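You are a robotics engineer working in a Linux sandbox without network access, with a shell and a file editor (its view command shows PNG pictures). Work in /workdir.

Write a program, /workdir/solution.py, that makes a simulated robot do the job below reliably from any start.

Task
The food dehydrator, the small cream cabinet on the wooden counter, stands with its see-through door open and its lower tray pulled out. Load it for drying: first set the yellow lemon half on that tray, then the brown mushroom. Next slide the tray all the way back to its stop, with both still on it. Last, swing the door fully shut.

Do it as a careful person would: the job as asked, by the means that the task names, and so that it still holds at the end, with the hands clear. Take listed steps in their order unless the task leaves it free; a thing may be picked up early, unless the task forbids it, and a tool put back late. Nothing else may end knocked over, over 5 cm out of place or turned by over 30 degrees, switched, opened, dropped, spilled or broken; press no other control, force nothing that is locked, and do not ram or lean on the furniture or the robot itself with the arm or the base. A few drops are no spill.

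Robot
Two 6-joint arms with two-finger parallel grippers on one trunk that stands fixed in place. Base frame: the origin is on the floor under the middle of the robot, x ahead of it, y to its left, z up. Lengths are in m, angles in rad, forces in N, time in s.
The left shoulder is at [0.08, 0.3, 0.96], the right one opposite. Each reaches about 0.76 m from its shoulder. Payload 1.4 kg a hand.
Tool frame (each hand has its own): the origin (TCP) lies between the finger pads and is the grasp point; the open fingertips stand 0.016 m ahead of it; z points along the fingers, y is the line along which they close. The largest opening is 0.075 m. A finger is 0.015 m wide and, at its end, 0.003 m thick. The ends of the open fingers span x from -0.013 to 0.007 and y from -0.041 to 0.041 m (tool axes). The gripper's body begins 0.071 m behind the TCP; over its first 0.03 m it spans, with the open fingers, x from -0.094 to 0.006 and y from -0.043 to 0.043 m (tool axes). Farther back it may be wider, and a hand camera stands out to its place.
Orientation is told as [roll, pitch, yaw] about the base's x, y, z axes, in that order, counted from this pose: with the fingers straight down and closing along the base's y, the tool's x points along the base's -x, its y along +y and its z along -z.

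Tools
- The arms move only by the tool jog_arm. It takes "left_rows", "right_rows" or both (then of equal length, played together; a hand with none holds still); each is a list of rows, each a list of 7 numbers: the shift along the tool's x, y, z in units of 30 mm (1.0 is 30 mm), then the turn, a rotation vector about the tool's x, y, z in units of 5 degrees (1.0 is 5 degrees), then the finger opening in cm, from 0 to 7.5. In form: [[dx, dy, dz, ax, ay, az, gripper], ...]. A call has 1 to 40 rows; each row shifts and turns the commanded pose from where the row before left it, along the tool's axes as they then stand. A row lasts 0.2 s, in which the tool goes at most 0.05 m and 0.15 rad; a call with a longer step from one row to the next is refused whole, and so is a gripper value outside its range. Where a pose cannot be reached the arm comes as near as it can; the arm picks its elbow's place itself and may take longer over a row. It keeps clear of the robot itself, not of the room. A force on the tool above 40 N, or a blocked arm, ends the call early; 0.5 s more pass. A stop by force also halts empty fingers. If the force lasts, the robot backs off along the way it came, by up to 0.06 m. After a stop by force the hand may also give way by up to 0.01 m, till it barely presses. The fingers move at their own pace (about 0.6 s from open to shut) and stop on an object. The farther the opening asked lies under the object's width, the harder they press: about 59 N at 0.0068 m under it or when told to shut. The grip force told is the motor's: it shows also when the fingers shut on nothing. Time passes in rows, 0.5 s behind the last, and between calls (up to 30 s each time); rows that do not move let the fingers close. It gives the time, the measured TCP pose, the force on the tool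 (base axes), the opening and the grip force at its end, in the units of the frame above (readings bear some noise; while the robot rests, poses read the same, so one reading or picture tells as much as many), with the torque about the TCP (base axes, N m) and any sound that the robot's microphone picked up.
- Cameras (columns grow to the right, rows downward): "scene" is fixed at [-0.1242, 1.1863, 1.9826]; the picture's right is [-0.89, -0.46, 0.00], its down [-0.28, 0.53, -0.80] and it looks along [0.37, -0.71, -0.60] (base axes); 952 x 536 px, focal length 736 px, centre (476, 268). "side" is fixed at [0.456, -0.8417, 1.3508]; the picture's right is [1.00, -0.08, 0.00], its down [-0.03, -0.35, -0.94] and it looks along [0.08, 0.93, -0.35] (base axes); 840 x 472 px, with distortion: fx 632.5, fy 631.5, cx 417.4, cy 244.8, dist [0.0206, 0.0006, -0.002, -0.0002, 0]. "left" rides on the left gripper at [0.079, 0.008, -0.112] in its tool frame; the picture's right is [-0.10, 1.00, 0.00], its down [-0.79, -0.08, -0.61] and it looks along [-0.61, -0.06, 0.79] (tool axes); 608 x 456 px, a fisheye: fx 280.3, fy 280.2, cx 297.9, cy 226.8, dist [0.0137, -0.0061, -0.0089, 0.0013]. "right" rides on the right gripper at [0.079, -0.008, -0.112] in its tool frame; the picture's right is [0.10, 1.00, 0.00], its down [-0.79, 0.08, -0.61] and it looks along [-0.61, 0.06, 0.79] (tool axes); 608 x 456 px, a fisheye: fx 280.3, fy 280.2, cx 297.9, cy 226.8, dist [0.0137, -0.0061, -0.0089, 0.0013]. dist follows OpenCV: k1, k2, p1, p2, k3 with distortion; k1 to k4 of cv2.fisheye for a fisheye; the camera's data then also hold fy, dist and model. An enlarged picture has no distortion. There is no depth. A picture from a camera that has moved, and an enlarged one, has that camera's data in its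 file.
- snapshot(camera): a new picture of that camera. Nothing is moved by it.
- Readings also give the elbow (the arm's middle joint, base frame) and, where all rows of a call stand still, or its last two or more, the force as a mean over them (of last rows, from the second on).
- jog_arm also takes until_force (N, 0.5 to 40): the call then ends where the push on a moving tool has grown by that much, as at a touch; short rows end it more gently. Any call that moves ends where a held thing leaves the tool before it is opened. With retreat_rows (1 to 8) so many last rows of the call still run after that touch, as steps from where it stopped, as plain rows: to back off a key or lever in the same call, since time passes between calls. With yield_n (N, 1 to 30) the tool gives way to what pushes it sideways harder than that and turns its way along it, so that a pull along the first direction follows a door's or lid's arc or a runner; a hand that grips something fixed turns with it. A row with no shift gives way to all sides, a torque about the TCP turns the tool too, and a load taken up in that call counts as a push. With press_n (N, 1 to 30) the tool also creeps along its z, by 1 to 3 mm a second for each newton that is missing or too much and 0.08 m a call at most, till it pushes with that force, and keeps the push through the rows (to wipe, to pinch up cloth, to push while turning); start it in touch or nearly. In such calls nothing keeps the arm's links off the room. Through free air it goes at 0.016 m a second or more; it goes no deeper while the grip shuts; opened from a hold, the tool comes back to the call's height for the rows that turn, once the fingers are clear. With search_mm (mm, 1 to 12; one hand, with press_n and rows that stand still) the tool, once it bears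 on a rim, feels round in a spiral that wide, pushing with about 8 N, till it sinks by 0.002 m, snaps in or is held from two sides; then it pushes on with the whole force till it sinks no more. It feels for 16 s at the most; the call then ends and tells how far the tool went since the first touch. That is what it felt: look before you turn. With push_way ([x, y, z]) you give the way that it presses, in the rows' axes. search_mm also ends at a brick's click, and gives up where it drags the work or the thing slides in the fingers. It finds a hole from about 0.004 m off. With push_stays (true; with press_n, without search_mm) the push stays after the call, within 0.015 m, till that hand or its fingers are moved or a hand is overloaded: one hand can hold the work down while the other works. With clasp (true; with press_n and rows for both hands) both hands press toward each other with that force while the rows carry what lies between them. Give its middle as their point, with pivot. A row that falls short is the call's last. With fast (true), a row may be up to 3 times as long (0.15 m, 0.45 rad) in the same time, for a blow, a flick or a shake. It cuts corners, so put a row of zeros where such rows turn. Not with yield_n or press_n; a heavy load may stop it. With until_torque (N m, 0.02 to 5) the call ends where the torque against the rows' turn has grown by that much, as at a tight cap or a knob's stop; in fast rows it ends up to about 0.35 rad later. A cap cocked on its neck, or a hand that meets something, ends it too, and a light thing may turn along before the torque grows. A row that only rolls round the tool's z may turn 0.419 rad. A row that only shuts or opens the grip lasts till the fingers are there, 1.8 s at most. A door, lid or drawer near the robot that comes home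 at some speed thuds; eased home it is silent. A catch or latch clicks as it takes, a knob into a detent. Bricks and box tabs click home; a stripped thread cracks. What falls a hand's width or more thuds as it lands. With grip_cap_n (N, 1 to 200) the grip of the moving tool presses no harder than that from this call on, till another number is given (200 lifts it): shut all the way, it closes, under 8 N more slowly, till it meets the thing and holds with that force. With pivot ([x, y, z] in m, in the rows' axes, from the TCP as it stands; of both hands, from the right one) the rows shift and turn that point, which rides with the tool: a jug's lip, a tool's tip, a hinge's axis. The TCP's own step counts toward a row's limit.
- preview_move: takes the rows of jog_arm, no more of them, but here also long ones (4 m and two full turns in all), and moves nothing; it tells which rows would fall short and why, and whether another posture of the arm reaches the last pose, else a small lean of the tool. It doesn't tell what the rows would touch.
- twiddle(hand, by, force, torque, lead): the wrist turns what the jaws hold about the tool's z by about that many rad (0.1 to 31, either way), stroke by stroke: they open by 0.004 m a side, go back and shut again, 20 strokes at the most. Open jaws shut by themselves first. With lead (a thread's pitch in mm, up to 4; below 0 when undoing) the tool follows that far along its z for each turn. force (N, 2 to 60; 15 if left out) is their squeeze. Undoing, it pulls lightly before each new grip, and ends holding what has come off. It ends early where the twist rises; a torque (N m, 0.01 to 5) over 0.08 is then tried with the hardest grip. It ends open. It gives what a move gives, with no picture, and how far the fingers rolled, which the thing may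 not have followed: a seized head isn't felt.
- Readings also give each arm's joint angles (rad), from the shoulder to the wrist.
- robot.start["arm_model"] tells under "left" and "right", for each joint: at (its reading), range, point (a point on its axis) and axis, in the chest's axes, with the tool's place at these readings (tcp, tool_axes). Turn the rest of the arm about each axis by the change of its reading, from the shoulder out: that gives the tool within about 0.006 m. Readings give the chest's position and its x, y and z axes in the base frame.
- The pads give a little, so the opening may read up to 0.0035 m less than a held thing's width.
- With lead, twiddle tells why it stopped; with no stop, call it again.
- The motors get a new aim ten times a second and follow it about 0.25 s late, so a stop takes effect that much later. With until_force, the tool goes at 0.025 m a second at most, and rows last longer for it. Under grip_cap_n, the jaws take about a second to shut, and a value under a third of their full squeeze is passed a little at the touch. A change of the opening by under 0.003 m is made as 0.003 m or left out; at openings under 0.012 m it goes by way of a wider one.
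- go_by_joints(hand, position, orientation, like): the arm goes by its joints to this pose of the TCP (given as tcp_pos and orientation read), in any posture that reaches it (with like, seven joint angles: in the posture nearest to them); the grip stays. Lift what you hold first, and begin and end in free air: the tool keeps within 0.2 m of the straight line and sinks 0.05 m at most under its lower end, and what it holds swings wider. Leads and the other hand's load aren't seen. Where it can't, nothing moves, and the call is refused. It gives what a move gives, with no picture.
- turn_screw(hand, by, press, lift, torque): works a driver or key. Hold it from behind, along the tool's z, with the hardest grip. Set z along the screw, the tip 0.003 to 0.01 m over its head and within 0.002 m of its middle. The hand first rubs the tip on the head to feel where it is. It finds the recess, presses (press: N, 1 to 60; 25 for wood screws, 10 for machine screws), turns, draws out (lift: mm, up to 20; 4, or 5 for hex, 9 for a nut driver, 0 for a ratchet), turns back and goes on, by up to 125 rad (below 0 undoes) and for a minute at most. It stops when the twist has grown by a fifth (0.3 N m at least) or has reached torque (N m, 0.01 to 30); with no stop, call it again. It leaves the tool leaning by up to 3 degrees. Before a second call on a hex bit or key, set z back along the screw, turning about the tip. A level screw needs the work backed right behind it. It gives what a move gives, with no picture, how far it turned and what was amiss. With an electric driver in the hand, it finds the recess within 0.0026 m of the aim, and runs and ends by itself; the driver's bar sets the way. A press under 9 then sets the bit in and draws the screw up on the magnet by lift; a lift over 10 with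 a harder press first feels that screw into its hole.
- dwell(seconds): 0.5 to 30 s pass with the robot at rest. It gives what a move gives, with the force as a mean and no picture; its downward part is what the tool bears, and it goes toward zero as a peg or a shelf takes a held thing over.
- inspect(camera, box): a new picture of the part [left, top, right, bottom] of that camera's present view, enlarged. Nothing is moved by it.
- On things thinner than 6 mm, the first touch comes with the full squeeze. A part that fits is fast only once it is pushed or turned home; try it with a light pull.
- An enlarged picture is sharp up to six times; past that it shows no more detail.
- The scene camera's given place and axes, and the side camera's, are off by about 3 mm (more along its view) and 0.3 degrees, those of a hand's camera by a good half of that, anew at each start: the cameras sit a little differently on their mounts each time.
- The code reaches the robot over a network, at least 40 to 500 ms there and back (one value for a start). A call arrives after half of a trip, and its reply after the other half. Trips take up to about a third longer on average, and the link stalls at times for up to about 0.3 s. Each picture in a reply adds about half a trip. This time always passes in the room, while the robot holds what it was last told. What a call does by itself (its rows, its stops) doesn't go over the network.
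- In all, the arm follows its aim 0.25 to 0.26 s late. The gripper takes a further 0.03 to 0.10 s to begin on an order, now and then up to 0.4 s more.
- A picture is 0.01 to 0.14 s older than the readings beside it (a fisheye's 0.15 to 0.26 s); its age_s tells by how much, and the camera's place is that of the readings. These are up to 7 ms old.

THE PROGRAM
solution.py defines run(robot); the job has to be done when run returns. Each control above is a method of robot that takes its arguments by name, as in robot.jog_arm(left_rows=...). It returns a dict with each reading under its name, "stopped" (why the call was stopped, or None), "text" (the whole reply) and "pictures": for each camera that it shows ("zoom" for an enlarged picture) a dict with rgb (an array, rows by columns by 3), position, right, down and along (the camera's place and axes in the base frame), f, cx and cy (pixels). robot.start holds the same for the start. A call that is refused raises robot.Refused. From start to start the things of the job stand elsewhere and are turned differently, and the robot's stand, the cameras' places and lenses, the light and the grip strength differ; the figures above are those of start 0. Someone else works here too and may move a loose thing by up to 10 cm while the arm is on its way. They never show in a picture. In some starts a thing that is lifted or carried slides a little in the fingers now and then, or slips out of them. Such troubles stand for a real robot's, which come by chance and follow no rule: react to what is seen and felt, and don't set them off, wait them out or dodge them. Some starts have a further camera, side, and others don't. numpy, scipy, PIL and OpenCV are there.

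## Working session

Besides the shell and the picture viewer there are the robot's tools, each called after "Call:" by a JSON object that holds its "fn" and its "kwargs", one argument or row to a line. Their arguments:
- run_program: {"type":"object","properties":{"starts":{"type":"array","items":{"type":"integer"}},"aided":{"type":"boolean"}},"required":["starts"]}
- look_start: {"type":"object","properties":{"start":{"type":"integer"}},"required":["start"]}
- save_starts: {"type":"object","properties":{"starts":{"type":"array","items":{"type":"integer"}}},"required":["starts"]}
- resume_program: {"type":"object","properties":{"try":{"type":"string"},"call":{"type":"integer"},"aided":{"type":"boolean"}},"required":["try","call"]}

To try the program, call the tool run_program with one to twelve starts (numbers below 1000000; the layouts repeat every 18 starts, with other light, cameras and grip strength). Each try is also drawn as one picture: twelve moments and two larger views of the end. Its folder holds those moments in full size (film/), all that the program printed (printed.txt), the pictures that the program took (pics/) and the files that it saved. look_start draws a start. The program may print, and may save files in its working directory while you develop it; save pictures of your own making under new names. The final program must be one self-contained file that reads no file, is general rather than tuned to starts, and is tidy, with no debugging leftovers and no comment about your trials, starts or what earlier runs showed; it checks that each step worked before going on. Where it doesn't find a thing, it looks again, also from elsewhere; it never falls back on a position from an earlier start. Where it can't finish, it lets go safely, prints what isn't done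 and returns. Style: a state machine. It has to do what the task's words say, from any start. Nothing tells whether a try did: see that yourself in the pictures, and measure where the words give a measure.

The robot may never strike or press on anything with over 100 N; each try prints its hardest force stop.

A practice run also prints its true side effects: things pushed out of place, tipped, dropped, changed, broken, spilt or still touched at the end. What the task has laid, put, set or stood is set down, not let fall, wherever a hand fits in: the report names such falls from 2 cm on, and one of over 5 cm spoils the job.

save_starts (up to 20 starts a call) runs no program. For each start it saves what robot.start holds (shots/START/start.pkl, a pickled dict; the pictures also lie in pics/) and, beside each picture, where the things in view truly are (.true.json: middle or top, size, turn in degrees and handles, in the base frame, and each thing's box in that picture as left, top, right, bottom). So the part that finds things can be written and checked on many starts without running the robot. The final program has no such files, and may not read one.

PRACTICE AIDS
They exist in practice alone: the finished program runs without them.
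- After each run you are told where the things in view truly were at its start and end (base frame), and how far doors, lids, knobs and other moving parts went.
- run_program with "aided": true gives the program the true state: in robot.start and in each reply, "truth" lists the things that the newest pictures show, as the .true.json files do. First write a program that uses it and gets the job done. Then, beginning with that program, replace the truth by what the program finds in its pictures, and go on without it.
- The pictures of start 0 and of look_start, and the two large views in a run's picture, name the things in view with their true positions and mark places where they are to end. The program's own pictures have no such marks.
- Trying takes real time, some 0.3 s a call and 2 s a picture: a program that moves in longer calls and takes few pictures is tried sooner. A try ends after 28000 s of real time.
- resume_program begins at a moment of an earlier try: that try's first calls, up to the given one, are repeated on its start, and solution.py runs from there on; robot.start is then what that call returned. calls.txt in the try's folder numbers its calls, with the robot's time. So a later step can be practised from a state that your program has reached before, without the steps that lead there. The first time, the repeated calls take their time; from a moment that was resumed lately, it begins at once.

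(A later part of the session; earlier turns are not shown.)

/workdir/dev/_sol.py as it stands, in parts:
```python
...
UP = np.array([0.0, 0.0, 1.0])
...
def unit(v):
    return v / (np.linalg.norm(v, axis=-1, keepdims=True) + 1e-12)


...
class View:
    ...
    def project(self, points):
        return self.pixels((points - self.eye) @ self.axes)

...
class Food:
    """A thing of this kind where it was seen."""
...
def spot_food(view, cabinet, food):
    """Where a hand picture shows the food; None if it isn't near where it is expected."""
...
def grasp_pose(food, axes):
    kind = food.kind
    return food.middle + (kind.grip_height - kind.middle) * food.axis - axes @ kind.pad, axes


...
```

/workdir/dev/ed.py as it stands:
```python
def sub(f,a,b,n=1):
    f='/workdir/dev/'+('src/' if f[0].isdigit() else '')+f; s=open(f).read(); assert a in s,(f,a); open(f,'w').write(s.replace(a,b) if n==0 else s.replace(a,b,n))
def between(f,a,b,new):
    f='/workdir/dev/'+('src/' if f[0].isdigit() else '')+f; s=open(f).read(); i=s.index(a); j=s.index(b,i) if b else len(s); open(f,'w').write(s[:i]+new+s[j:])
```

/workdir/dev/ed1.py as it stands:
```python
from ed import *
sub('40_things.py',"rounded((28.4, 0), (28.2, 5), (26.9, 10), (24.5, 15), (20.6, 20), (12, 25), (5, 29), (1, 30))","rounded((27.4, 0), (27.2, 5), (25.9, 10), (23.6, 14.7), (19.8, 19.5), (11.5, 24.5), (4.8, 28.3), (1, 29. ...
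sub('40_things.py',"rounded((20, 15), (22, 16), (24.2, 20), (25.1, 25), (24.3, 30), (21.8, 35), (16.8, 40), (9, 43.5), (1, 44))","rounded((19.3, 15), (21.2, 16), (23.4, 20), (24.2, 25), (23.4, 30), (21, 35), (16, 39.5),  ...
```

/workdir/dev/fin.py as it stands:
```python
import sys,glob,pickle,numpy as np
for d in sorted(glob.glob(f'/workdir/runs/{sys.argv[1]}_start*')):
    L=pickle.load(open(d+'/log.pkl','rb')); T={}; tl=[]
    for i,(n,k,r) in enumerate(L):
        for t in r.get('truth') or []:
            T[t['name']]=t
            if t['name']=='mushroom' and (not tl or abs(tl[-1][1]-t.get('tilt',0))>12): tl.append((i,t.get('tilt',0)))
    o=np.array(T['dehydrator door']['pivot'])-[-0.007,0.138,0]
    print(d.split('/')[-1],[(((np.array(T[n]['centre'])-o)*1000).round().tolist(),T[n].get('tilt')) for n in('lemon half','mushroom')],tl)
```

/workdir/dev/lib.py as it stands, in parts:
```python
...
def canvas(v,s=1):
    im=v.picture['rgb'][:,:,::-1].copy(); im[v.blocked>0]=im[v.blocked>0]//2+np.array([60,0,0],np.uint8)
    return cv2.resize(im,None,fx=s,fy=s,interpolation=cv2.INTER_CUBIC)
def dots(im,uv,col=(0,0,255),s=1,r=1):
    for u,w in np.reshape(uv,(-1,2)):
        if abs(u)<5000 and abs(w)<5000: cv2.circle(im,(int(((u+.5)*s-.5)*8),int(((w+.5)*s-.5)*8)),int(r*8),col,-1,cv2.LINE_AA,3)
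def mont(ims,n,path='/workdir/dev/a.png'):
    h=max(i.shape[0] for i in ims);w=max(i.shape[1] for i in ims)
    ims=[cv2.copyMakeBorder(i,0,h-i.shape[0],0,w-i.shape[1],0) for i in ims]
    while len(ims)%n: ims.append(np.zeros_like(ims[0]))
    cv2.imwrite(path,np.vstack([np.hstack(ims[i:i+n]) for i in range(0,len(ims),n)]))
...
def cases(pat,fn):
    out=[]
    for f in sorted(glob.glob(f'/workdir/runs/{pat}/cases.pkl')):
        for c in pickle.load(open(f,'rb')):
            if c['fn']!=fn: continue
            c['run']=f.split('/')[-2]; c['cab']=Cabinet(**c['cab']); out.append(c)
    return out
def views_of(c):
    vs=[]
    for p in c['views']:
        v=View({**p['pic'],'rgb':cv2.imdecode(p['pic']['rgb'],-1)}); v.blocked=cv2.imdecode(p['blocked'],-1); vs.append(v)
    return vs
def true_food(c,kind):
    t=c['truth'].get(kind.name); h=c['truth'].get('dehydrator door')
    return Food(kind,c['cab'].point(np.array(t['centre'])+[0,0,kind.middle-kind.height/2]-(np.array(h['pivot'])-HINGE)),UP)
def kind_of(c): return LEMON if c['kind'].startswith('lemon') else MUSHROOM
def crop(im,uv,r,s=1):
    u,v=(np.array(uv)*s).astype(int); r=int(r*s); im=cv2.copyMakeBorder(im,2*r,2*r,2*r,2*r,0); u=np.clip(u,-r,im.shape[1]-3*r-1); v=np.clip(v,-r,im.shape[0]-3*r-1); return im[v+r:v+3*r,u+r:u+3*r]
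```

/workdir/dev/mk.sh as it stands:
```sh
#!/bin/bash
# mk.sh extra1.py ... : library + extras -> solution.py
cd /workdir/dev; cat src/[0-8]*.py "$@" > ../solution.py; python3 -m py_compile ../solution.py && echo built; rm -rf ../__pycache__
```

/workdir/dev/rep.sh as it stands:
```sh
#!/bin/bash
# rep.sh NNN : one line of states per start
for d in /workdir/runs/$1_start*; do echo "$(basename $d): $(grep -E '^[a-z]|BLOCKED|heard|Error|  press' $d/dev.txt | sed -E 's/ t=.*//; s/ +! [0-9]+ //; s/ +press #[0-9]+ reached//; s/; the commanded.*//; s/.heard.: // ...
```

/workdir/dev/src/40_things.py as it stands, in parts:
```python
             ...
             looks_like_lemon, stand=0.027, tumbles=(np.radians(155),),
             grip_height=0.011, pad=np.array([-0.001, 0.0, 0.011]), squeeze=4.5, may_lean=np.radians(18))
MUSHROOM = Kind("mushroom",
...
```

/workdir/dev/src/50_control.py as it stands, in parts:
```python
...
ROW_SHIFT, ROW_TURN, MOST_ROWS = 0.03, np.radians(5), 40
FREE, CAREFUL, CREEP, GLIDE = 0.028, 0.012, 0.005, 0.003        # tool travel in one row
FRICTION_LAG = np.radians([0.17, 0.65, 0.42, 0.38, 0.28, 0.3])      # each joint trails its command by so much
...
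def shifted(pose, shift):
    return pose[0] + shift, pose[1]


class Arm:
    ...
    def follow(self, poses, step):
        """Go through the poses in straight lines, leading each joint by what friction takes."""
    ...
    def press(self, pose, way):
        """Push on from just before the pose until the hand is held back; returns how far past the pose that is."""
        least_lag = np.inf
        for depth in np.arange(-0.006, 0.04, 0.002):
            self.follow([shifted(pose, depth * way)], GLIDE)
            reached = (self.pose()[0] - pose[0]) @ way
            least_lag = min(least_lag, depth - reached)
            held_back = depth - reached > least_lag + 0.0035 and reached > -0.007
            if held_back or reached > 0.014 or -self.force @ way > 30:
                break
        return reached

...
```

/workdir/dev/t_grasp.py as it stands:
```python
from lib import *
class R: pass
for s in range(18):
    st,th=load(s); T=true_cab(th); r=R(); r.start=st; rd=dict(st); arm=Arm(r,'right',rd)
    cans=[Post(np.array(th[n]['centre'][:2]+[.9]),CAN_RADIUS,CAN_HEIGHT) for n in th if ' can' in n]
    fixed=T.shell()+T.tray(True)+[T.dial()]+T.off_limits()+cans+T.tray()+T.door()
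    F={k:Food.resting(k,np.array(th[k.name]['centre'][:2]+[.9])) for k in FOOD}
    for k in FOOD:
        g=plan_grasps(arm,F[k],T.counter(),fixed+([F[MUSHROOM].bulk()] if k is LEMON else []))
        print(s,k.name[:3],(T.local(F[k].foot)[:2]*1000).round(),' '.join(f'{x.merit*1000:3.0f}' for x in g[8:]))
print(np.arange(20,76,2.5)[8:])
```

```bash
cd /workdir/dev && cat > t_take.py <<'E'
from lib import *
import re
ims=[]
for d in sorted(glob.glob('/workdir/runs/'+sys.argv[1])):
    run=d.split('/')[-1]; txt=open(d+'/dev.txt').read().split('\n'); C={c['n']:c for c in cases(run,'spot_food')}
    for i,l in enumerate(txt):
        if not l.startswith('take'): continue
        n=int(re.search(r'#(\d+)',txt[i-1]).group(1)); c=C[n]
        if not c['kind'].startswith(sys.argv[2]): continue
        k=kind_of(c); v=views_of(c)[0]; tcp,ax=c['pose']
        f=spot_food(v,c['cab'],Food(k,c['middle'],c['axis'])); tf=true_food(c,k)
        fw=unit(ax[:,2]*[1,1,0]); F=np.stack([fw,np.cross(UP,fw),UP],1)
        rest=[]
        for m in txt[i+1:]:
            if m.startswith('survey'): break
            rest.append(m)
        r=' '.join(rest); w=re.search(r'shut #\d+ r [\d.]+ w ([\d.]+)',r).group(1)
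        print(run,n,'tilt %.0f'%np.degrees(np.arccos(-ax[2,2])),'off seen',((tcp-grasp_pose(f,ax)[0])@F*1000).round(1),'true',((tcp-grasp_pose(tf,ax)[0])@F*1000).round(1),'w',w,'tilts',re.findall(r'true \[[^]]*\] tilt (\d+)',r),'SLIP' if 'left the tool' in r or 'slipped' in r else '')
        if run=='015_start15': ims.append(crop(canvas(v,2),v.project(f.middle),110,2))
if ims: mont(ims,4)
E
python3 t_take.py '01[45]*' lemon
```

```text
014_start0 14 tilt 62 off seen [-3.1 -2.1  2. ] true [ 1.3 -3.3  0.9] w 53.8 tilts ['1'] SLIP
014_start0 31 tilt 60 off seen [-2.9  2.  -0.4] true [ 9.2 -0.7 -0.2] w 54.1 tilts ['0'] SLIP
014_start0 53 tilt 60 off seen [-2.2 -0.5 -0.8] true [ 1.7 -5.6  1.6] w 54.7 tilts ['1', '1'] 
014_start1 20 tilt 53 off seen [-2.8  0.6 -1.4] true [ 1.7  2.5 -2.8] w 54.2 tilts ['1', '8'] 
014_start11 14 tilt 57 off seen [ 0.7  0.7 -0.3] true [ 1.2 -2.  -1.8] w 54.8 tilts ['0', '1'] 
014_start17 26 tilt 48 off seen [-3.1  0.3  2. ] true [-8.4 -4.3  1.5] w 54.0 tilts ['1', '1'] 
014_start23 14 tilt 50 off seen [-4.5 -0.6  1.7] true [-0.9  1.1  3. ] w 54.7 tilts ['0', '18'] 
014_start3 14 tilt 60 off seen [-2.4  3.9  1.4] true [ 1.7 -2.5 -0.7] w 54.0 tilts ['0', '0'] 
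014_start7 14 tilt 52 off seen [-1.1  0.2  0.7] true [-1.8 -0.2  2.3] w 53.8 tilts ['0', '1'] 
015_start10 16 tilt 52 off seen [ 0.3 -1.5 -0.8] true [ 2.2 -0.9 -0.7] w 54.5 tilts ['0', '1'] 
015_start14 16 tilt 55 off seen [-1.3 -1.   0. ] true [ 0.6 -1.1  3. ] w 53.0 tilts ['0', '1'] 
015_start15 28 tilt 53 off seen [-2.  -1.7  2.9] true [-4.   0.7  3.2] w 51.1 tilts ['37'] SLIP
015_start15 46 tilt 51 off seen [-2.7  3.1  1.1] true [-2.8  0.   2. ] w 51.5 tilts [] SLIP
015_start15 67 tilt 45 off seen [-2.4  0.7  3.6] true [-2.5 -4.3  4.8] w 20.7 tilts [] SLIP
015_start15 92 tilt 50 off seen [-5.6 -0.8 -0.3] true [-4.2 -5.9  1.4] w 51.5 tilts ['0', '9'] 
015_start26 16 tilt 57 off seen [-0.7  2.1 -0.9] true [-0.4 -1.3 -2.6] w 52.9 tilts ['0', '1'] 
015_start4 17 tilt 55 off seen [-2.  -2.3 -0.7] true [ 1.5 -0.   2. ] w 54.7 tilts ['0', '8'] 
015_start6 16 tilt 52 off seen [-1.  -0.3  1.1] true [ 0.8 -0.5  1.6] w 54.0 tilts ['0', '0'] 
```

View /workdir/dev/a.png

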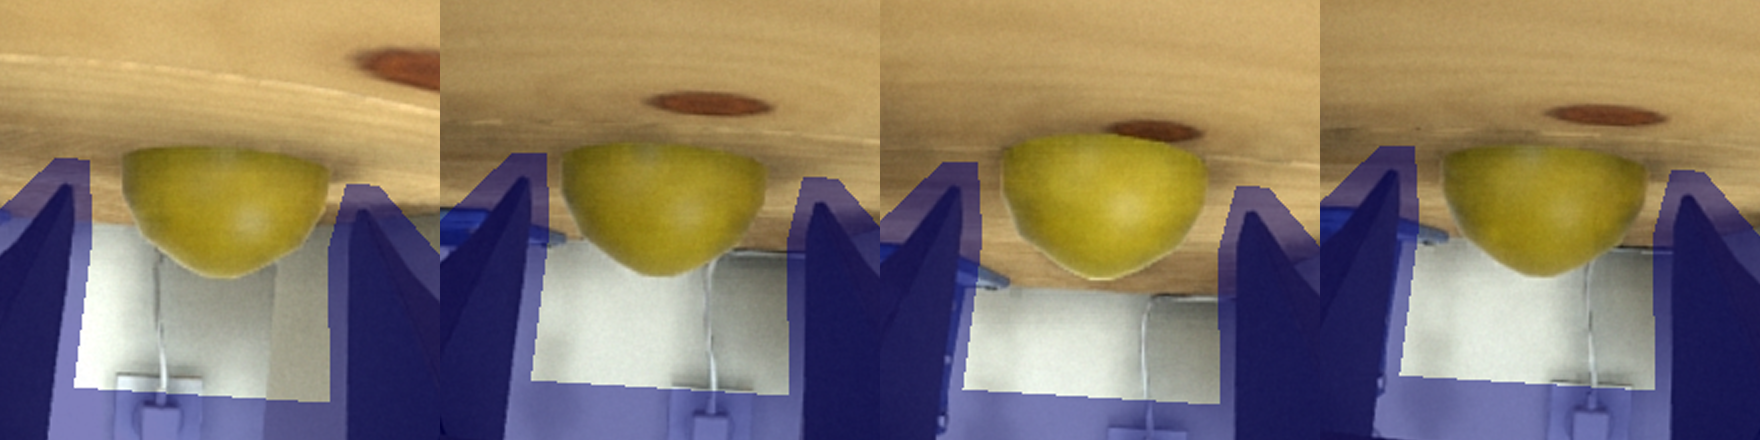

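```bash
cd /workdir/dev && cat > t1.py <<'E'
from lib import *
ims=[]
for run,n in (('014_start11',14),('014_start23',14),('015_start10',16),('015_start4',17),('015_start6',16),('014_start7',14)):
    c=[c for c in cases(run,'spot_food') if c['n']==n][0]; v=views_of(c)[0]; tcp,ax=c['pose']; v.blocked[:]=0
    im=canvas(v,6); im=(255*(im/255.)**0.6).astype(np.uint8); g=c['width']/2
    for sg in(-1,1):
        for z,col in((.016,(0,0,255)),(.008,(0,255,0)),(0,(255,0,0))):
            P=np.array([[x,sg*g,z] for x in(-.013,-.008,-.003,.002,.007)]); dots(im,v.project(tcp+P@ax.T),col,6,2.5)
        ims.append(crop(im,v.project(tcp+ax@[0,sg*g,.008]),24,6))
mont(ims,6)
E
python3 t1.py
```

```text
(no output)
```

View /workdir/dev/a.png

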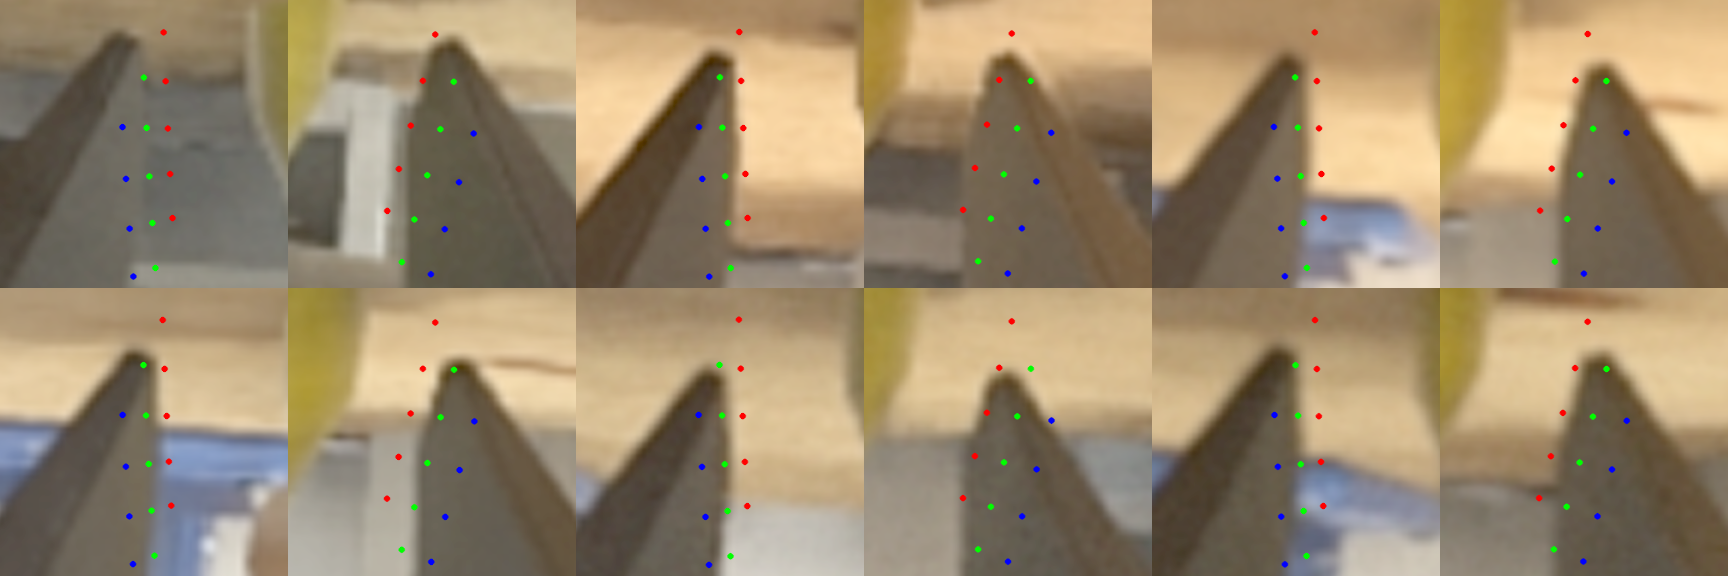

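```bash
cd /workdir/dev && python3 t_take.py '01[45]*' mush; python3 - <<'E'
from ed import *
sub('40_things.py','grip_height=0.011, pad=np.array([-0.001, 0.0, 0.011])','grip_height=0.0075, pad=np.array([0.0, 0.0, 0.009])')
sub('50_control.py','''self.follow([shifted(pose, depth * way)], GLIDE)
            reached''','''self.follow([shifted(pose, depth * way)], EASE)
            reached''')
sub('50_control.py','FREE, CAREFUL, CREEP, GLIDE = 0.028, 0.012, 0.005, 0.003        #','FREE, CAREFUL, CREEP, GLIDE, EASE = 0.028, 0.012, 0.005, 0.003, 0.0006      #')
sub('50_control.py','least_lag + 0.0035','least_lag + 0.0028')
E
python3 t_grasp.py | grep -E "^(1|8|11|17|2|9|15) lem|^\["
```

```text
014_start0 81 tilt 51 off seen [ 1.5 -1.   2.9] true [ 0.6 -3.1  5.5] w 47.0 tilts ['0', '2'] 
014_start1 42 tilt 55 off seen [-2.7  0.6  0.1] true [-1.9 -3.1 -0. ] w 45.2 tilts ['1', '1'] 
014_start11 38 tilt 40 off seen [-1.9  0.5 -0.6] true [-3.9  0.2 -0.7] w 48.2 tilts ['1', '0'] 
014_start17 60 tilt 58 off seen [-1.4 -0.3  4.2] true [ 1.5 -6.3  2.3] w 44.8 tilts ['1', '1'] 
014_start23 37 tilt 58 off seen [-2.7 -0.7  2.3] true [1.3 0.6 3.6] w 47.3 tilts ['0', '1'] 
014_start3 37 tilt 55 off seen [0.4 1.7 0.7] true [ 0.9 -0.3  0.1] w 45.1 tilts ['2', '3'] 
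014_start7 36 tilt 55 off seen [ 1.  -1.6  1.1] true [ 0.1 -2.8  4.2] w 48.0 tilts ['1', '3'] 
015_start10 39 tilt 52 off seen [-1.8  2.6  3. ] true [-2.9 -1.9  3.1] w 47.8 tilts ['1', '1'] 
015_start14 39 tilt 53 off seen [-2.7  1.8  2.6] true [-3.  -1.5  6.3] w 44.2 tilts ['1', '2'] 
015_start15 115 tilt 50 off seen [2.2 1.8 0.7] true [-0.6  1.3  1.7] w 46.9 tilts ['1', '0'] 
015_start26 38 tilt 55 off seen [-2.8  0.   2. ] true [-3.6  0.9  2.2] w 47.3 tilts ['1', '1'] 
015_start4 40 tilt 53 off seen [-0.6 -1.1  0.9] true [-2.3 -1.9  2.7] w 47.1 tilts ['1', '1'] 
015_start6 38 tilt 53 off seen [-0.6 -0.5  3.1] true [-3.1 -2.8  6.1] w 48.2 tilts ['0'] SLIP
015_start6 60 tilt 40 off seen [0.5 1.1 1.1] true [-5.6 -1.3  3.1] w 45.1 tilts ['48', '49'] 
1 lem [ -72. -156.] -28 -12  -7  -4   1   2  -0  -7 -12 -15 -25 -35 -45 -55 -65
2 lem [ -74. -348.]  24  24  24  23  16   9   2  -5  -9 -14 -25 -35 -45 -55 -65
8 lem [-140.  -65.]  -3  -1   0   1   2   3   4   5  -4 -14 -25 -35 -45 -55 -65
9 lem [ -46. -403.]  23  23  23  22  15   8   1  -7 -14 -21 -28 -36 -45 -55 -65
11 lem [-170.  -60.]  23  23  23  23  23  23  17   7  -4 -14 -25 -35 -45 -55 -65
15 lem [ -37. -199.]  -5  13  24  23  16   8   1  -6 -14 -21 -28 -36 -45 -55 -65
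17 lem [ -80. -259.]  24  24  24  24  17  11   4  -0  -4 -14 -25 -35 -45 -55 -65
[40.  42.5 45.  47.5 50.  52.5 55.  57.5 60.  62.5 65.  67.5 70.  72.5 75. ]
```

```bash
cd /workdir/dev && ./mk.sh x_dev.py
```

```text
built
```

Call:
{"fn": "run_program", "kwargs": {
  "starts": [19,20,41,27,30,31,34,35],
  "aided": true
}}

```text
start 19: the program ran to its end; ended at 313 s after 147 calls; force stops 0; side effects: none; picture: runs/016_start19/film.png
truly, at the start (base frame, m): lemon half middle [0.698, -0.176, 0.915], turned 33.0 degrees; lower dehydrator tray mesh top [0.74, -0.02, 0.943], turned -90.0 degrees; mushroom middle [0.59, -0.198, 0.922], turned 121.0 degrees; lower dehydrator tray middle [0.737, -0.02, 0.943], slid to 0.16 (shut 0.0, open 0.17); dehydrator door middle [0.626, 0.161, 1.0], turned to 108.0 degrees (shut 0.0, open 110.0); tumble dryer start button middle [0.551, 0.365, 0.76], slid to -0.0 (shut 0.0, open 0.002); tumble dryer power button middle [0.551, 0.47, 0.76], slid to -0.0 (shut 0.0, open 0.002); empty ginger ale can middle [0.65, -0.343, 0.944], turned -90.0 degrees; empty lemonade can middle [0.66, -0.428, 0.944], turned -90.0 degrees; tumble dryer program dial middle [0.543, 0.625, 0.776], turned to 0.0 degrees (shut 0.0, open 315.0); rechargeable battery middle [0.73, -0.558, 0.907], turned -90.0 degrees
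truly, at the end (base frame, m): lower dehydrator tray middle [0.898, -0.02, 0.943], slid to 0.0 (shut 0.0, open 0.17); dehydrator door middle [0.765, -0.025, 1.0], turned to 0.0 degrees (shut 0.0, open 110.0); empty ginger ale can middle [0.65, -0.343, 0.944], turned -90.0 degrees; dehydrator dial middle [0.76, -0.11, 1.13], turned to 0.0 degrees (shut 0.0, open 180.0); empty lemonade can middle [0.66, -0.428, 0.944], turned -90.0 degrees; tumble dryer start button middle [0.551, 0.365, 0.76], slid to -0.0 (shut 0.0, open 0.002); upper dehydrator tray middle [0.898, -0.02, 1.018], slid to 0.0 (shut 0.0, open 0.17); tumble dryer power button middle [0.551, 0.47, 0.76], slid to -0.0 (shut 0.0, open 0.002); food dehydrator middle [0.901, -0.02, 1.03], turned -90.0 degrees
truly, parts that move: lower dehydrator tray slides from 0 (shut) to 170 (open) mm: 160 at the start, -0 to 160 on the way, 0 at the end; dehydrator door turns from 0 (shut) to 110 (open) degrees: 108 at the start, -0 to 108 on the way, 0 at the end; tumble dryer start button slides from 0 (shut) to 2 (open) mm: -0 at the start, -0 to -0 on the way, -0 at the end; tumble dryer power button slides from 0 (shut) to 2 (open) mm: -0 at the start, -0 to -0 on the way, -0 at the end; tumble dryer program dial turns from 0 (shut) to 315 (open) degrees: 0 at the start, 0 to 0 on the way, 0 at the end; dehydrator dial turns from 0 (shut) to 180 (open) degrees: 0 at the start, 0 to 0 on the way, 0 at the end; upper dehydrator tray slides from 0 (shut) to 170 (open) mm: 0 at the start, 0 to 0 on the way, 0 at the end; clothes peg jaw turns from 0 (shut) to 14 (open) degrees: -0 at the start, -0 to -0 on the way, -0 at the end

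start 20: the program ran to its end; ended at 251 s after 99 calls; force stops 0; side effects: none; picture: runs/016_start20/film.png
truly, at the start (base frame, m): lemon half middle [0.646, -0.318, 0.915], turned 23.0 degrees; lower dehydrator tray mesh top [0.69, 0.03, 0.943], turned -90.0 degrees; mushroom middle [0.523, -0.403, 0.922], turned 171.0 degrees; lower dehydrator tray middle [0.687, 0.03, 0.943], slid to 0.16 (shut 0.0, open 0.17); dehydrator door middle [0.576, 0.211, 1.0], turned to 108.0 degrees (shut 0.0, open 110.0); tumble dryer start button middle [0.501, 0.415, 0.76], slid to -0.0 (shut 0.0, open 0.002); empty ginger ale can middle [0.6, -0.475, 0.944], turned -90.0 degrees; tumble dryer power button middle [0.501, 0.52, 0.76], slid to -0.0 (shut 0.0, open 0.002); empty lemonade can middle [0.61, -0.56, 0.944], turned -90.0 degrees; tumble dryer program dial middle [0.493, 0.675, 0.776], turned to 0.0 degrees (shut 0.0, open 315.0)
truly, at the end (base frame, m): lower dehydrator tray middle [0.847, 0.03, 0.943], slid to 0.0 (shut 0.0, open 0.17); dehydrator door middle [0.714, 0.025, 1.0], turned to 0.0 degrees (shut 0.0, open 110.0); dehydrator dial middle [0.709, -0.06, 1.13], turned to 0.0 degrees (shut 0.0, open 180.0); tumble dryer start button middle [0.501, 0.415, 0.76], slid to -0.0 (shut 0.0, open 0.002); empty ginger ale can middle [0.6, -0.475, 0.944], turned -90.0 degrees; upper dehydrator tray middle [0.847, 0.03, 1.018], slid to 0.0 (shut 0.0, open 0.17); tumble dryer power button middle [0.501, 0.52, 0.76], slid to -0.0 (shut 0.0, open 0.002); food dehydrator middle [0.85, 0.03, 1.03], turned -90.0 degrees
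truly, parts that move: lower dehydrator tray slides from 0 (shut) to 170 (open) mm: 160 at the start, -0 to 160.1 on the way, 0 at the end; dehydrator door turns from 0 (shut) to 110 (open) degrees: 108 at the start, 0 to 108 on the way, 0 at the end; tumble dryer start button slides from 0 (shut) to 2 (open) mm: -0 at the start, -0 to -0 on the way, -0 at the end; tumble dryer power button slides from 0 (shut) to 2 (open) mm: -0 at the start, -0 to -0 on the way, -0 at the end; tumble dryer program dial turns from 0 (shut) to 315 (open) degrees: 0 at the start, 0 to 0 on the way, 0 at the end; dehydrator dial turns from 0 (shut) to 180 (open) degrees: 0 at the start, 0 to 0 on the way, 0 at the end; charger switch turns from -7 (shut) to 7 (open) degrees: -7 at the start, -7 to -7 on the way, -7 at the end; left charger contact slides from 0 (shut) to 7 (open) mm: -0 at the start, -0 to -0 on the way, -0 at the end

start 41: the program ran to its end; ended at 299 s after 106 calls; force stops 0; side effects: none; picture: runs/016_start41/film.png
truly, at the start (base frame, m): lemon half middle [0.616, -0.079, 0.915], turned 55.0 degrees; lower dehydrator tray mesh top [0.69, 0.13, 0.943], turned -90.0 degrees; mushroom middle [0.568, -0.248, 0.922], turned 50.0 degrees; lower dehydrator tray middle [0.687, 0.13, 0.943], slid to 0.16 (shut 0.0, open 0.17); dehydrator door middle [0.576, 0.311, 1.0], turned to 108.0 degrees (shut 0.0, open 110.0); empty ginger ale can middle [0.6, -0.335, 0.944], turned -90.0 degrees; empty lemonade can middle [0.61, -0.42, 0.944], turned -90.0 degrees; tumble dryer start button middle [0.501, 0.515, 0.76], slid to -0.0 (shut 0.0, open 0.002); rechargeable battery middle [0.68, -0.55, 0.907], turned -90.0 degrees; tumble dryer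 power button middle [0.501, 0.62, 0.76], slid to -0.0 (shut 0.0, open 0.002); rechargeable battery middle [0.692, -0.59, 0.907], turned -81.0 degrees; rechargeable battery middle [0.68, -0.63, 0.907], turned -72.0 degrees
truly, at the end (base frame, m): lower dehydrator tray middle [0.847, 0.13, 0.943], slid to 0.0 (shut 0.0, open 0.17); dehydrator door middle [0.714, 0.125, 1.0], turned to 0.0 degrees (shut 0.0, open 110.0); dehydrator dial middle [0.709, 0.04, 1.13], turned to 0.0 degrees (shut 0.0, open 180.0); tumble dryer start button middle [0.501, 0.515, 0.76], slid to -0.0 (shut 0.0, open 0.002); empty ginger ale can middle [0.6, -0.335, 0.944], turned -90.0 degrees; upper dehydrator tray middle [0.847, 0.13, 1.018], slid to 0.0 (shut 0.0, open 0.17); tumble dryer power button middle [0.501, 0.62, 0.76], slid to -0.0 (shut 0.0, open 0.002); food dehydrator middle [0.85, 0.13, 1.03], turned -90.0 degrees
truly, parts that move: lower dehydrator tray slides from 0 (shut) to 170 (open) mm: 160 at the start, -0 to 160 on the way, 0 at the end; dehydrator door turns from 0 (shut) to 110 (open) degrees: 108 at the start, 0 to 108 on the way, 0 at the end; tumble dryer start button slides from 0 (shut) to 2 (open) mm: -0 at the start, -0 to -0 on the way, -0 at the end; tumble dryer power button slides from 0 (shut) to 2 (open) mm: -0 at the start, -0 to -0 on the way, -0 at the end; dehydrator dial turns from 0 (shut) to 180 (open) degrees: 0 at the start, 0 to 0 on the way, 0 at the end; upper dehydrator tray slides from 0 (shut) to 170 (open) mm: 0 at the start, 0 to 0 on the way, 0 at the end; charger switch turns from -7 (shut) to 7 (open) degrees: -7 at the start, -7 to -7 on the way, -7 at the end; left charger contact slides from 0 (shut) to 7 (open) mm: -0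 at the start, -0 to -0 on the way, -0 at the end

start 27: the program ran to its end; ended at 268 s after 98 calls; force stops 0; side effects: none; picture: runs/016_start27/film.png
truly, at the start (base frame, m): lemon half middle [0.624, -0.323, 0.915], turned 114.0 degrees; lower dehydrator tray mesh top [0.64, 0.08, 0.943], turned -90.0 degrees; mushroom middle [0.478, -0.344, 0.922], turned 34.0 degrees; lower dehydrator tray middle [0.637, 0.08, 0.943], slid to 0.16 (shut 0.0, open 0.17); dehydrator door middle [0.526, 0.261, 1.0], turned to 108.0 degrees (shut 0.0, open 110.0); empty ginger ale can middle [0.55, -0.428, 0.944], turned -90.0 degrees; tumble dryer start button middle [0.451, 0.465, 0.76], slid to -0.0 (shut 0.0, open 0.002); empty lemonade can middle [0.56, -0.513, 0.944], turned -90.0 degrees; tumble dryer power button middle [0.451, 0.57, 0.76], slid to -0.0 (shut 0.0, open 0.002)
truly, at the end (base frame, m): lower dehydrator tray middle [0.797, 0.08, 0.943], slid to 0.0 (shut 0.0, open 0.17); dehydrator door middle [0.664, 0.075, 1.0], turned to 0.0 degrees (shut 0.0, open 110.0); dehydrator dial middle [0.659, -0.01, 1.13], turned to 0.0 degrees (shut 0.0, open 180.0); tumble dryer start button middle [0.451, 0.465, 0.76], slid to -0.0 (shut 0.0, open 0.002); upper dehydrator tray middle [0.797, 0.08, 1.018], slid to 0.0 (shut 0.0, open 0.17); tumble dryer power button middle [0.451, 0.57, 0.76], slid to -0.0 (shut 0.0, open 0.002); empty ginger ale can middle [0.55, -0.428, 0.944], turned -90.0 degrees; food dehydrator middle [0.8, 0.08, 1.03], turned -90.0 degrees
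truly, parts that move: lower dehydrator tray slides from 0 (shut) to 170 (open) mm: 160 at the start, -0 to 160 on the way, 0 at the end; dehydrator door turns from 0 (shut) to 110 (open) degrees: 108 at the start, 0 to 108 on the way, 0 at the end; tumble dryer start button slides from 0 (shut) to 2 (open) mm: -0 at the start, -0 to -0 on the way, -0 at the end; tumble dryer power button slides from 0 (shut) to 2 (open) mm: -0 at the start, -0 to -0 on the way, -0 at the end; dehydrator dial turns from 0 (shut) to 180 (open) degrees: 0 at the start, 0 to 0 on the way, 0 at the end; charger switch turns from -7 (shut) to 7 (open) degrees: -7 at the start, -7 to -7 on the way, -7 at the end; left charger contact slides from 0 (shut) to 7 (open) mm: -0 at the start, -0 to -0 on the way, -0 at the end; right charger contact slides from 0 (shut) to 7 (open) mm: -0 at the start, -0 to -0 on the way, -0 at the end

start 30: the program ran to its end; ended at 273 s after 102 calls; force stops 0; side effects: none; picture: runs/016_start30/film.png
truly, at the start (base frame, m): lemon half middle [0.553, -0.293, 0.915], turned -136.0 degrees; lower dehydrator tray mesh top [0.69, 0.03, 0.943], turned -90.0 degrees; mushroom middle [0.683, -0.318, 0.922], turned 95.0 degrees; lower dehydrator tray middle [0.687, 0.03, 0.943], slid to 0.16 (shut 0.0, open 0.17); dehydrator door middle [0.576, 0.211, 1.0], turned to 108.0 degrees (shut 0.0, open 110.0); tumble dryer start button middle [0.501, 0.415, 0.76], slid to -0.0 (shut 0.0, open 0.002); empty ginger ale can middle [0.6, -0.49, 0.944], turned -90.0 degrees; tumble dryer power button middle [0.501, 0.52, 0.76], slid to -0.0 (shut 0.0, open 0.002); empty lemonade can middle [0.61, -0.575, 0.944], turned -90.0 degrees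; tumble dryer program dial middle [0.493, 0.675, 0.776], turned to 0.0 degrees (shut 0.0, open 315.0)
truly, at the end (base frame, m): lower dehydrator tray middle [0.847, 0.03, 0.943], slid to 0.0 (shut 0.0, open 0.17); dehydrator door middle [0.715, 0.025, 1.0], turned to 0.0 degrees (shut 0.0, open 110.0); dehydrator dial middle [0.709, -0.06, 1.13], turned to 0.0 degrees (shut 0.0, open 180.0); tumble dryer start button middle [0.501, 0.415, 0.76], slid to -0.0 (shut 0.0, open 0.002); upper dehydrator tray middle [0.847, 0.03, 1.018], slid to 0.0 (shut 0.0, open 0.17); tumble dryer power button middle [0.501, 0.52, 0.76], slid to -0.0 (shut 0.0, open 0.002); food dehydrator middle [0.85, 0.03, 1.03], turned -90.0 degrees; empty ginger ale can middle [0.6, -0.49, 0.944], turned -90.0 degrees
truly, parts that move: lower dehydrator tray slides from 0 (shut) to 170 (open) mm: 160 at the start, -0 to 160 on the way, 0 at the end; dehydrator door turns from 0 (shut) to 110 (open) degrees: 108 at the start, -0 to 108 on the way, 0 at the end; tumble dryer start button slides from 0 (shut) to 2 (open) mm: -0 at the start, -0 to -0 on the way, -0 at the end; tumble dryer power button slides from 0 (shut) to 2 (open) mm: -0 at the start, -0 to -0 on the way, -0 at the end; tumble dryer program dial turns from 0 (shut) to 315 (open) degrees: 0 at the start, 0 to 0 on the way, 0 at the end; dehydrator dial turns from 0 (shut) to 180 (open) degrees: 0 at the start, 0 to 0 on the way, 0 at the end; charger switch turns from -7 (shut) to 7 (open) degrees: -7 at the start, -7 to -7 on the way, -7 at the end; left charger contact slides from 0 (shut) to 7 (open) mm: -0 at the start, -0 to -0 on the way, -0 at the end

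start 31: the program ran to its end; ended at 285 s after 100 calls; force stops 0; side effects: none; picture: runs/016_start31/film.png
truly, at the start (base frame, m): lemon half middle [0.608, -0.196, 0.915], turned 4.0 degrees; lower dehydrator tray mesh top [0.64, 0.08, 0.943], turned -90.0 degrees; mushroom middle [0.621, -0.325, 0.922], turned 159.0 degrees; lower dehydrator tray middle [0.637, 0.08, 0.943], slid to 0.16 (shut 0.0, open 0.17); dehydrator door middle [0.526, 0.261, 1.0], turned to 108.0 degrees (shut 0.0, open 110.0); empty ginger ale can middle [0.55, -0.401, 0.944], turned -90.0 degrees; empty lemonade can middle [0.56, -0.486, 0.944], turned -90.0 degrees; tumble dryer start button middle [0.451, 0.465, 0.76], slid to -0.0 (shut 0.0, open 0.002); tumble dryer power button middle [0.451, 0.57, 0.76], slid to -0.0 (shut 0.0, open 0.002); rechargeable battery middle [0.63, -0.616, 0.907], turned -90.0 degrees; rechargeable battery middle [0.642, -0.656, 0.907], turned -81.0 degrees
truly, at the end (base frame, m): lower dehydrator tray middle [0.797, 0.08, 0.943], slid to 0.0 (shut 0.0, open 0.17); dehydrator door middle [0.665, 0.075, 1.0], turned to 0.0 degrees (shut 0.0, open 110.0); dehydrator dial middle [0.659, -0.01, 1.13], turned to 0.0 degrees (shut 0.0, open 180.0); tumble dryer start button middle [0.451, 0.465, 0.76], slid to -0.0 (shut 0.0, open 0.002); empty ginger ale can middle [0.55, -0.401, 0.944], turned -90.0 degrees; upper dehydrator tray middle [0.797, 0.08, 1.018], slid to 0.0 (shut 0.0, open 0.17); food dehydrator middle [0.8, 0.08, 1.03], turned -90.0 degrees; tumble dryer power button middle [0.451, 0.57, 0.76], slid to -0.0 (shut 0.0, open 0.002)
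truly, parts that move: lower dehydrator tray slides from 0 (shut) to 170 (open) mm: 160 at the start, -0 to 160 on the way, 0 at the end; dehydrator door turns from 0 (shut) to 110 (open) degrees: 108 at the start, 0 to 108 on the way, 0 at the end; tumble dryer start button slides from 0 (shut) to 2 (open) mm: -0 at the start, -0 to -0 on the way, -0 at the end; tumble dryer power button slides from 0 (shut) to 2 (open) mm: -0 at the start, -0 to -0 on the way, -0 at the end; dehydrator dial turns from 0 (shut) to 180 (open) degrees: 0 at the start, 0 to 0 on the way, 0 at the end; upper dehydrator tray slides from 0 (shut) to 170 (open) mm: 0 at the start, 0 to 0 on the way, 0 at the end; left charger contact slides from 0 (shut) to 7 (open) mm: -0 at the start, -0 to -0 on the way, -0 at the end; charger switch turns from -7 (shut) to 7 (open) degrees: -7 at the start, -7 to -7 on the way, -7 at the end

start 34: the program ran to its end; ended at 290 s after 108 calls; force stops 0; side effects: mushroom broken; picture: runs/016_start34/film.png
truly, at the start (base frame, m): lemon half middle [0.594, -0.238, 0.915], turned -14.0 degrees; lower dehydrator tray mesh top [0.74, -0.02, 0.943], turned -90.0 degrees; mushroom middle [0.624, -0.394, 0.922], turned -92.0 degrees; lower dehydrator tray middle [0.737, -0.02, 0.943], slid to 0.16 (shut 0.0, open 0.17); dehydrator door middle [0.626, 0.161, 1.0], turned to 108.0 degrees (shut 0.0, open 110.0); tumble dryer start button middle [0.551, 0.365, 0.76], slid to -0.0 (shut 0.0, open 0.002); tumble dryer power button middle [0.551, 0.47, 0.76], slid to -0.0 (shut 0.0, open 0.002); empty ginger ale can middle [0.65, -0.522, 0.944], turned -90.0 degrees; tumble dryer program dial middle [0.543, 0.625, 0.776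], turned to 0.0 degrees (shut 0.0, open 315.0); empty lemonade can middle [0.66, -0.607, 0.944], turned -90.0 degrees
truly, at the end (base frame, m): lower dehydrator tray middle [0.899, -0.02, 0.943], slid to 0.0 (shut 0.0, open 0.17); dehydrator door middle [0.766, -0.025, 1.0], turned to 0.0 degrees (shut 0.0, open 110.0); dehydrator dial middle [0.761, -0.11, 1.13], turned to 0.0 degrees (shut 0.0, open 180.0); tumble dryer start button middle [0.551, 0.365, 0.76], slid to -0.0 (shut 0.0, open 0.002); upper dehydrator tray middle [0.899, -0.02, 1.018], slid to 0.0 (shut 0.0, open 0.17); empty ginger ale can middle [0.65, -0.522, 0.944], turned -90.0 degrees; tumble dryer power button middle [0.551, 0.47, 0.76], slid to -0.0 (shut 0.0, open 0.002); food dehydrator middle [0.901, -0.02, 1.03], turned -90.0 degrees
truly, parts that move: lower dehydrator tray slides from 0 (shut) to 170 (open) mm: 160 at the start, -0 to 160 on the way, 0 at the end; dehydrator door turns from 0 (shut) to 110 (open) degrees: 108 at the start, -0 to 108.1 on the way, 0 at the end; tumble dryer start button slides from 0 (shut) to 2 (open) mm: -0 at the start, -0 to -0 on the way, -0 at the end; tumble dryer power button slides from 0 (shut) to 2 (open) mm: -0 at the start, -0 to -0 on the way, -0 at the end; tumble dryer program dial turns from 0 (shut) to 315 (open) degrees: 0 at the start, 0 to 0 on the way, 0 at the end; dehydrator dial turns from 0 (shut) to 180 (open) degrees: 0 at the start, 0 to 0 on the way, 0 at the end; upper dehydrator tray slides from 0 (shut) to 170 (open) mm: 0 at the start, 0 to 0 on the way, 0 at the end; charger switch turns from -7 (shut) to 7 (open) degrees: -7 at the start, -7 to -7 on the way, -7 at the end

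start 35: the program ran to its end; ended at 260 s after 107 calls; force stops 0; side effects: none; picture: runs/016_start35/film.png
truly, at the start (base frame, m): lemon half middle [0.64, -0.279, 0.915], turned -176.0 degrees; lower dehydrator tray mesh top [0.69, -0.02, 0.943], turned -90.0 degrees; mushroom middle [0.681, -0.519, 0.922], turned -163.0 degrees; lower dehydrator tray middle [0.687, -0.02, 0.943], slid to 0.16 (shut 0.0, open 0.17); dehydrator door middle [0.576, 0.161, 1.0], turned to 108.0 degrees (shut 0.0, open 110.0); tumble dryer start button middle [0.501, 0.365, 0.76], slid to -0.0 (shut 0.0, open 0.002); tumble dryer power button middle [0.501, 0.47, 0.76], slid to -0.0 (shut 0.0, open 0.002); empty ginger ale can middle [0.6, -0.553, 0.944], turned -90.0 degrees; tumble dryer program dial middle [0.493, 0.625, 0.776], turned to 0.0 degrees (shut 0.0, open 315.0); empty lemonade can middle [0.61, -0.638, 0.944], turned -90.0 degrees; dehydrator dial middle [0.709, -0.11, 1.13], turned to 0.0 degrees (shut 0.0, open 180.0)
truly, at the end (base frame, m): lower dehydrator tray middle [0.847, -0.02, 0.943], slid to 0.0 (shut 0.0, open 0.17); dehydrator door middle [0.715, -0.025, 1.0], turned to 0.0 degrees (shut 0.0, open 110.0); dehydrator dial middle [0.709, -0.11, 1.13], turned to 0.0 degrees (shut 0.0, open 180.0); tumble dryer start button middle [0.501, 0.365, 0.76], slid to -0.0 (shut 0.0, open 0.002); upper dehydrator tray middle [0.847, -0.02, 1.018], slid to 0.0 (shut 0.0, open 0.17); food dehydrator middle [0.85, -0.02, 1.03], turned -90.0 degrees; tumble dryer power button middle [0.501, 0.47, 0.76], slid to -0.0 (shut 0.0, open 0.002)
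truly, parts that move: lower dehydrator tray slides from 0 (shut) to 170 (open) mm: 160 at the start, -0 to 160 on the way, 0 at the end; dehydrator door turns from 0 (shut) to 110 (open) degrees: 108 at the start, -0 to 108 on the way, 0 at the end; tumble dryer start button slides from 0 (shut) to 2 (open) mm: -0 at the start, -0 to -0 on the way, -0 at the end; tumble dryer power button slides from 0 (shut) to 2 (open) mm: -0 at the start, -0 to -0 on the way, -0 at the end; tumble dryer program dial turns from 0 (shut) to 315 (open) degrees: 0 at the start, 0 to 0 on the way, 0 at the end; dehydrator dial turns from 0 (shut) to 180 (open) degrees: 0 at the start, 0 to 0 on the way, 0 at the end; upper dehydrator tray slides from 0 (shut) to 170 (open) mm: 0 at the start, 0 to 0 on the way, 0 at the end; clothes peg jaw turns from 0 (shut) to 14 (open) degrees: -0 at the start, -0 to -0 on the way, -0 at the end
```

```bash
cd /workdir/dev; ./rep.sh 016; python3 fin.py 016; python3 t_take.py '016*' '' | cut -c5-; awk '/^take/{n++} n==2' ../runs/016_start34/dev.txt | sed -n '1,/^survey/p' | cut -c1-170
```

```text
016_start19: locate PICK PICK survey push_tray {'thud'}  0.6 locate survey look_again locate survey look_again locate survey look_again locate survey swing_door check_door swing_door {'click'}  6.6 check_door end 311.2 
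016_start20: locate PICK PICK survey push_tray  -4.1 locate survey swing_door {'click'}  5.9 check_door end 248.7 
016_start27: locate PICK PICK survey push_tray {'thud'}  -0.9 locate survey swing_door {'click'}  4.7 check_door end 264.6 
016_start30: locate survey approach close_in PICK PICK survey push_tray  -2.1 locate survey swing_door {'click'}  3.6 check_door end 270.6 
016_start31: locate PICK PICK survey push_tray {'thud'}  -1.9 locate survey swing_door {'click'}  11.8 check_door end 281.2 
016_start34: locate PICK PICK survey push_tray {'thud'}  1.8 locate survey swing_door check_door swing_door {'click'}  4.6 check_door end 286.1 
016_start35: locate PICK PICK survey push_tray  -0.2 locate survey swing_door check_door swing_door {'click'}  5.7 check_door end 257.9 
016_start41: locate PICK PICK survey push_tray  0.9 locate survey swing_door check_door swing_door {'click'}  5.2 check_door end 294.9 
016_start19 [([89.0, 11.0, 59.0], 0), ([73.0, -55.0, 67.0], 81)] [(0, 0), (83, 27), (84, 81)]
016_start20 [([84.0, 33.0, 59.0], 0), ([79.0, -64.0, 66.0], 0)] [(0, 0)]
016_start27 [([97.0, -64.0, 59.0], 0), ([93.0, 31.0, 67.0], 81)] [(0, 0), (86, 81)]
016_start30 [([85.0, 14.0, 59.0], 0), ([81.0, -47.0, 64.0], 45)] [(0, 0), (72, 73), (73, 45)]
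016_start31 [([83.0, 12.0, 59.0], 0), ([48.0, -65.0, 67.0], 81)] [(0, 0), (66, 88)]
016_start34 [([87.0, 13.0, 59.0], 0), ([59.0, -102.0, 63.0], 47)] [(0, 0), (52, 23), (53, 47)]
016_start35 [([101.0, 13.0, 59.0], 0), ([83.0, -61.0, 66.0], 0)] [(0, 0)]
016_start41 [([64.0, -6.0, 59.0], 0), ([55.0, -88.0, 66.0], 0)] [(0, 0)]
start19 26 tilt 54 off seen [-2.8 -0.9  1.2] true [1.9 1.3 1. ] w 55.6 tilts ['1', '8'] 
start19 54 tilt 55 off seen [0.6 1.4 0.7] true [ 2.1 -0.1  0.9] w 46.8 tilts ['0', '0'] 
start20 16 tilt 48 off seen [ 0.8 -0.8  2.1] true [-0.7 -2.1  4.3] w 54.3 tilts ['0', '18'] 
start20 39 tilt 57 off seen [ 2.3  0.1 -0.3] true [ 0.1 -2.6  2.8] w 48.2 tilts ['0', '1'] 
start27 16 tilt 45 off seen [0.7 1.2 1.4] true [ 0.7 -0.7  2.3] w 53.1 tilts ['1', '9'] 
start27 39 tilt 57 off seen [ 1.3 -0.7 -0. ] true [-0.1 -3.4  2.9] w 48.3 tilts ['1', '1'] 
start30 23 tilt 50 off seen [-0.5 -1.4  1.4] true [-1.1 -2.1  5.9] w 54.8 tilts ['0', '8'] 
start30 45 tilt 53 off seen [-0.1 -1.6  3.6] true [-2.6 -4.1  7.8] w 47.3 tilts ['3', '2'] 
start31 16 tilt 48 off seen [ 2.1 -0.8  3.4] true [1.6 0.5 3.9] w 55.0 tilts ['0', '9'] 
start31 39 tilt 53 off seen [0.3 0.2 4.3] true [-2.2 -1.1  5.2] w 47.6 tilts ['0', '1'] 
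start34 16 tilt 48 off seen [-1.6  1.8  1.3] true [ 0.4 -0.9  0.9] w 54.5 tilts ['0', '18'] 
start34 43 tilt 55 off seen [-1.5 -0.9 -1.2] true [-3.  -0.6  0.7] w 48.3 tilts ['4', '3'] 
start35 16 tilt 48 off seen [-1.1  1.4  1.5] true [-2.7 -3.1  2.4] w 55.2 tilts ['0', '9'] 
start35 38 tilt 58 off seen [-2.6  1.5  3.6] true [-1.8  0.1  4.1] w 44.6 tilts ['3', '3'] 
start41 16 tilt 50 off seen [ 0.4 -2.8  1.1] true [-1.3 -3.6  7. ] w 54.9 tilts ['1', '18'] 
start41 39 tilt 58 off seen [-2.6 -2.5  1.7] true [-0.6  1.8  3.2] w 47.4 tilts ['1', '1'] 
take t=101.2 mt 0
    shut #44 r 1.8 w 48.3 f 0.9
    follow #45 r at [-180.8 -369.3   55.4] [-9. 55.] miss [-3.  -0.1 -2.8] F [ 3.   1.4 -2.8] w 40.3 f 14.7
carry t=108.7 mt 4
    sight_cabinet #46 share 0.83 shift [-1.2 -2.   0.6] turn [ 0.   0.1 -0.4]
    spot_food #46 mushroom [-166.9 -368.1   46.8] tilt 0 [ 7.7  3.6 -6.2] true [-173. -369.   44.] tilt 4
    follow #47 r at [-110.7  -94.   103.4] [17.8 55.7] miss [-2.7 -0.3  1.1] F [-7.  -1.8 -2.2] w 39.3 f 5.8
set_down t=121.0 mt 3 spot [-96. -84.  43.] [17.7 55.4] merit 21 held [-6.8  5.7 12.7]
    sight_cabinet #48 share 0.70 shift [ 0.7  1.  -2.3] turn [ 1.   0.1 -0.5]
    spot_food #48 mushroom None  true [-103.  -89.   90.] tilt 3
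    follow #49 r at [-108.   -92.7   86.3] [17.6 55. ] miss [-0.1  1.  -4.1] F [-6.2 -2.9 -1.6] w 39.3 f 5.5
    follow #50 r at [-107.8  -93.4   80.3] [17.8 55.1] miss [ 0.2  0.3 -2. ] F [4.2 2.  0.4] w 39.3 f 6.1
    follow #51 r at [-106.5  -93.7   78.3] [17.6 56.1] miss [1.5 0.1 2.9] F [6.9 2.6 2. ] w 39.3 f 5.7
    follow #53 r at [-107.5  -95.3  104.3] [16.9 55.9] miss [ 0.5 -1.6  1.9] F [-6.8 -2.  -2. ] w 64.3 f 0.2
survey t=130.9 mt 47
```

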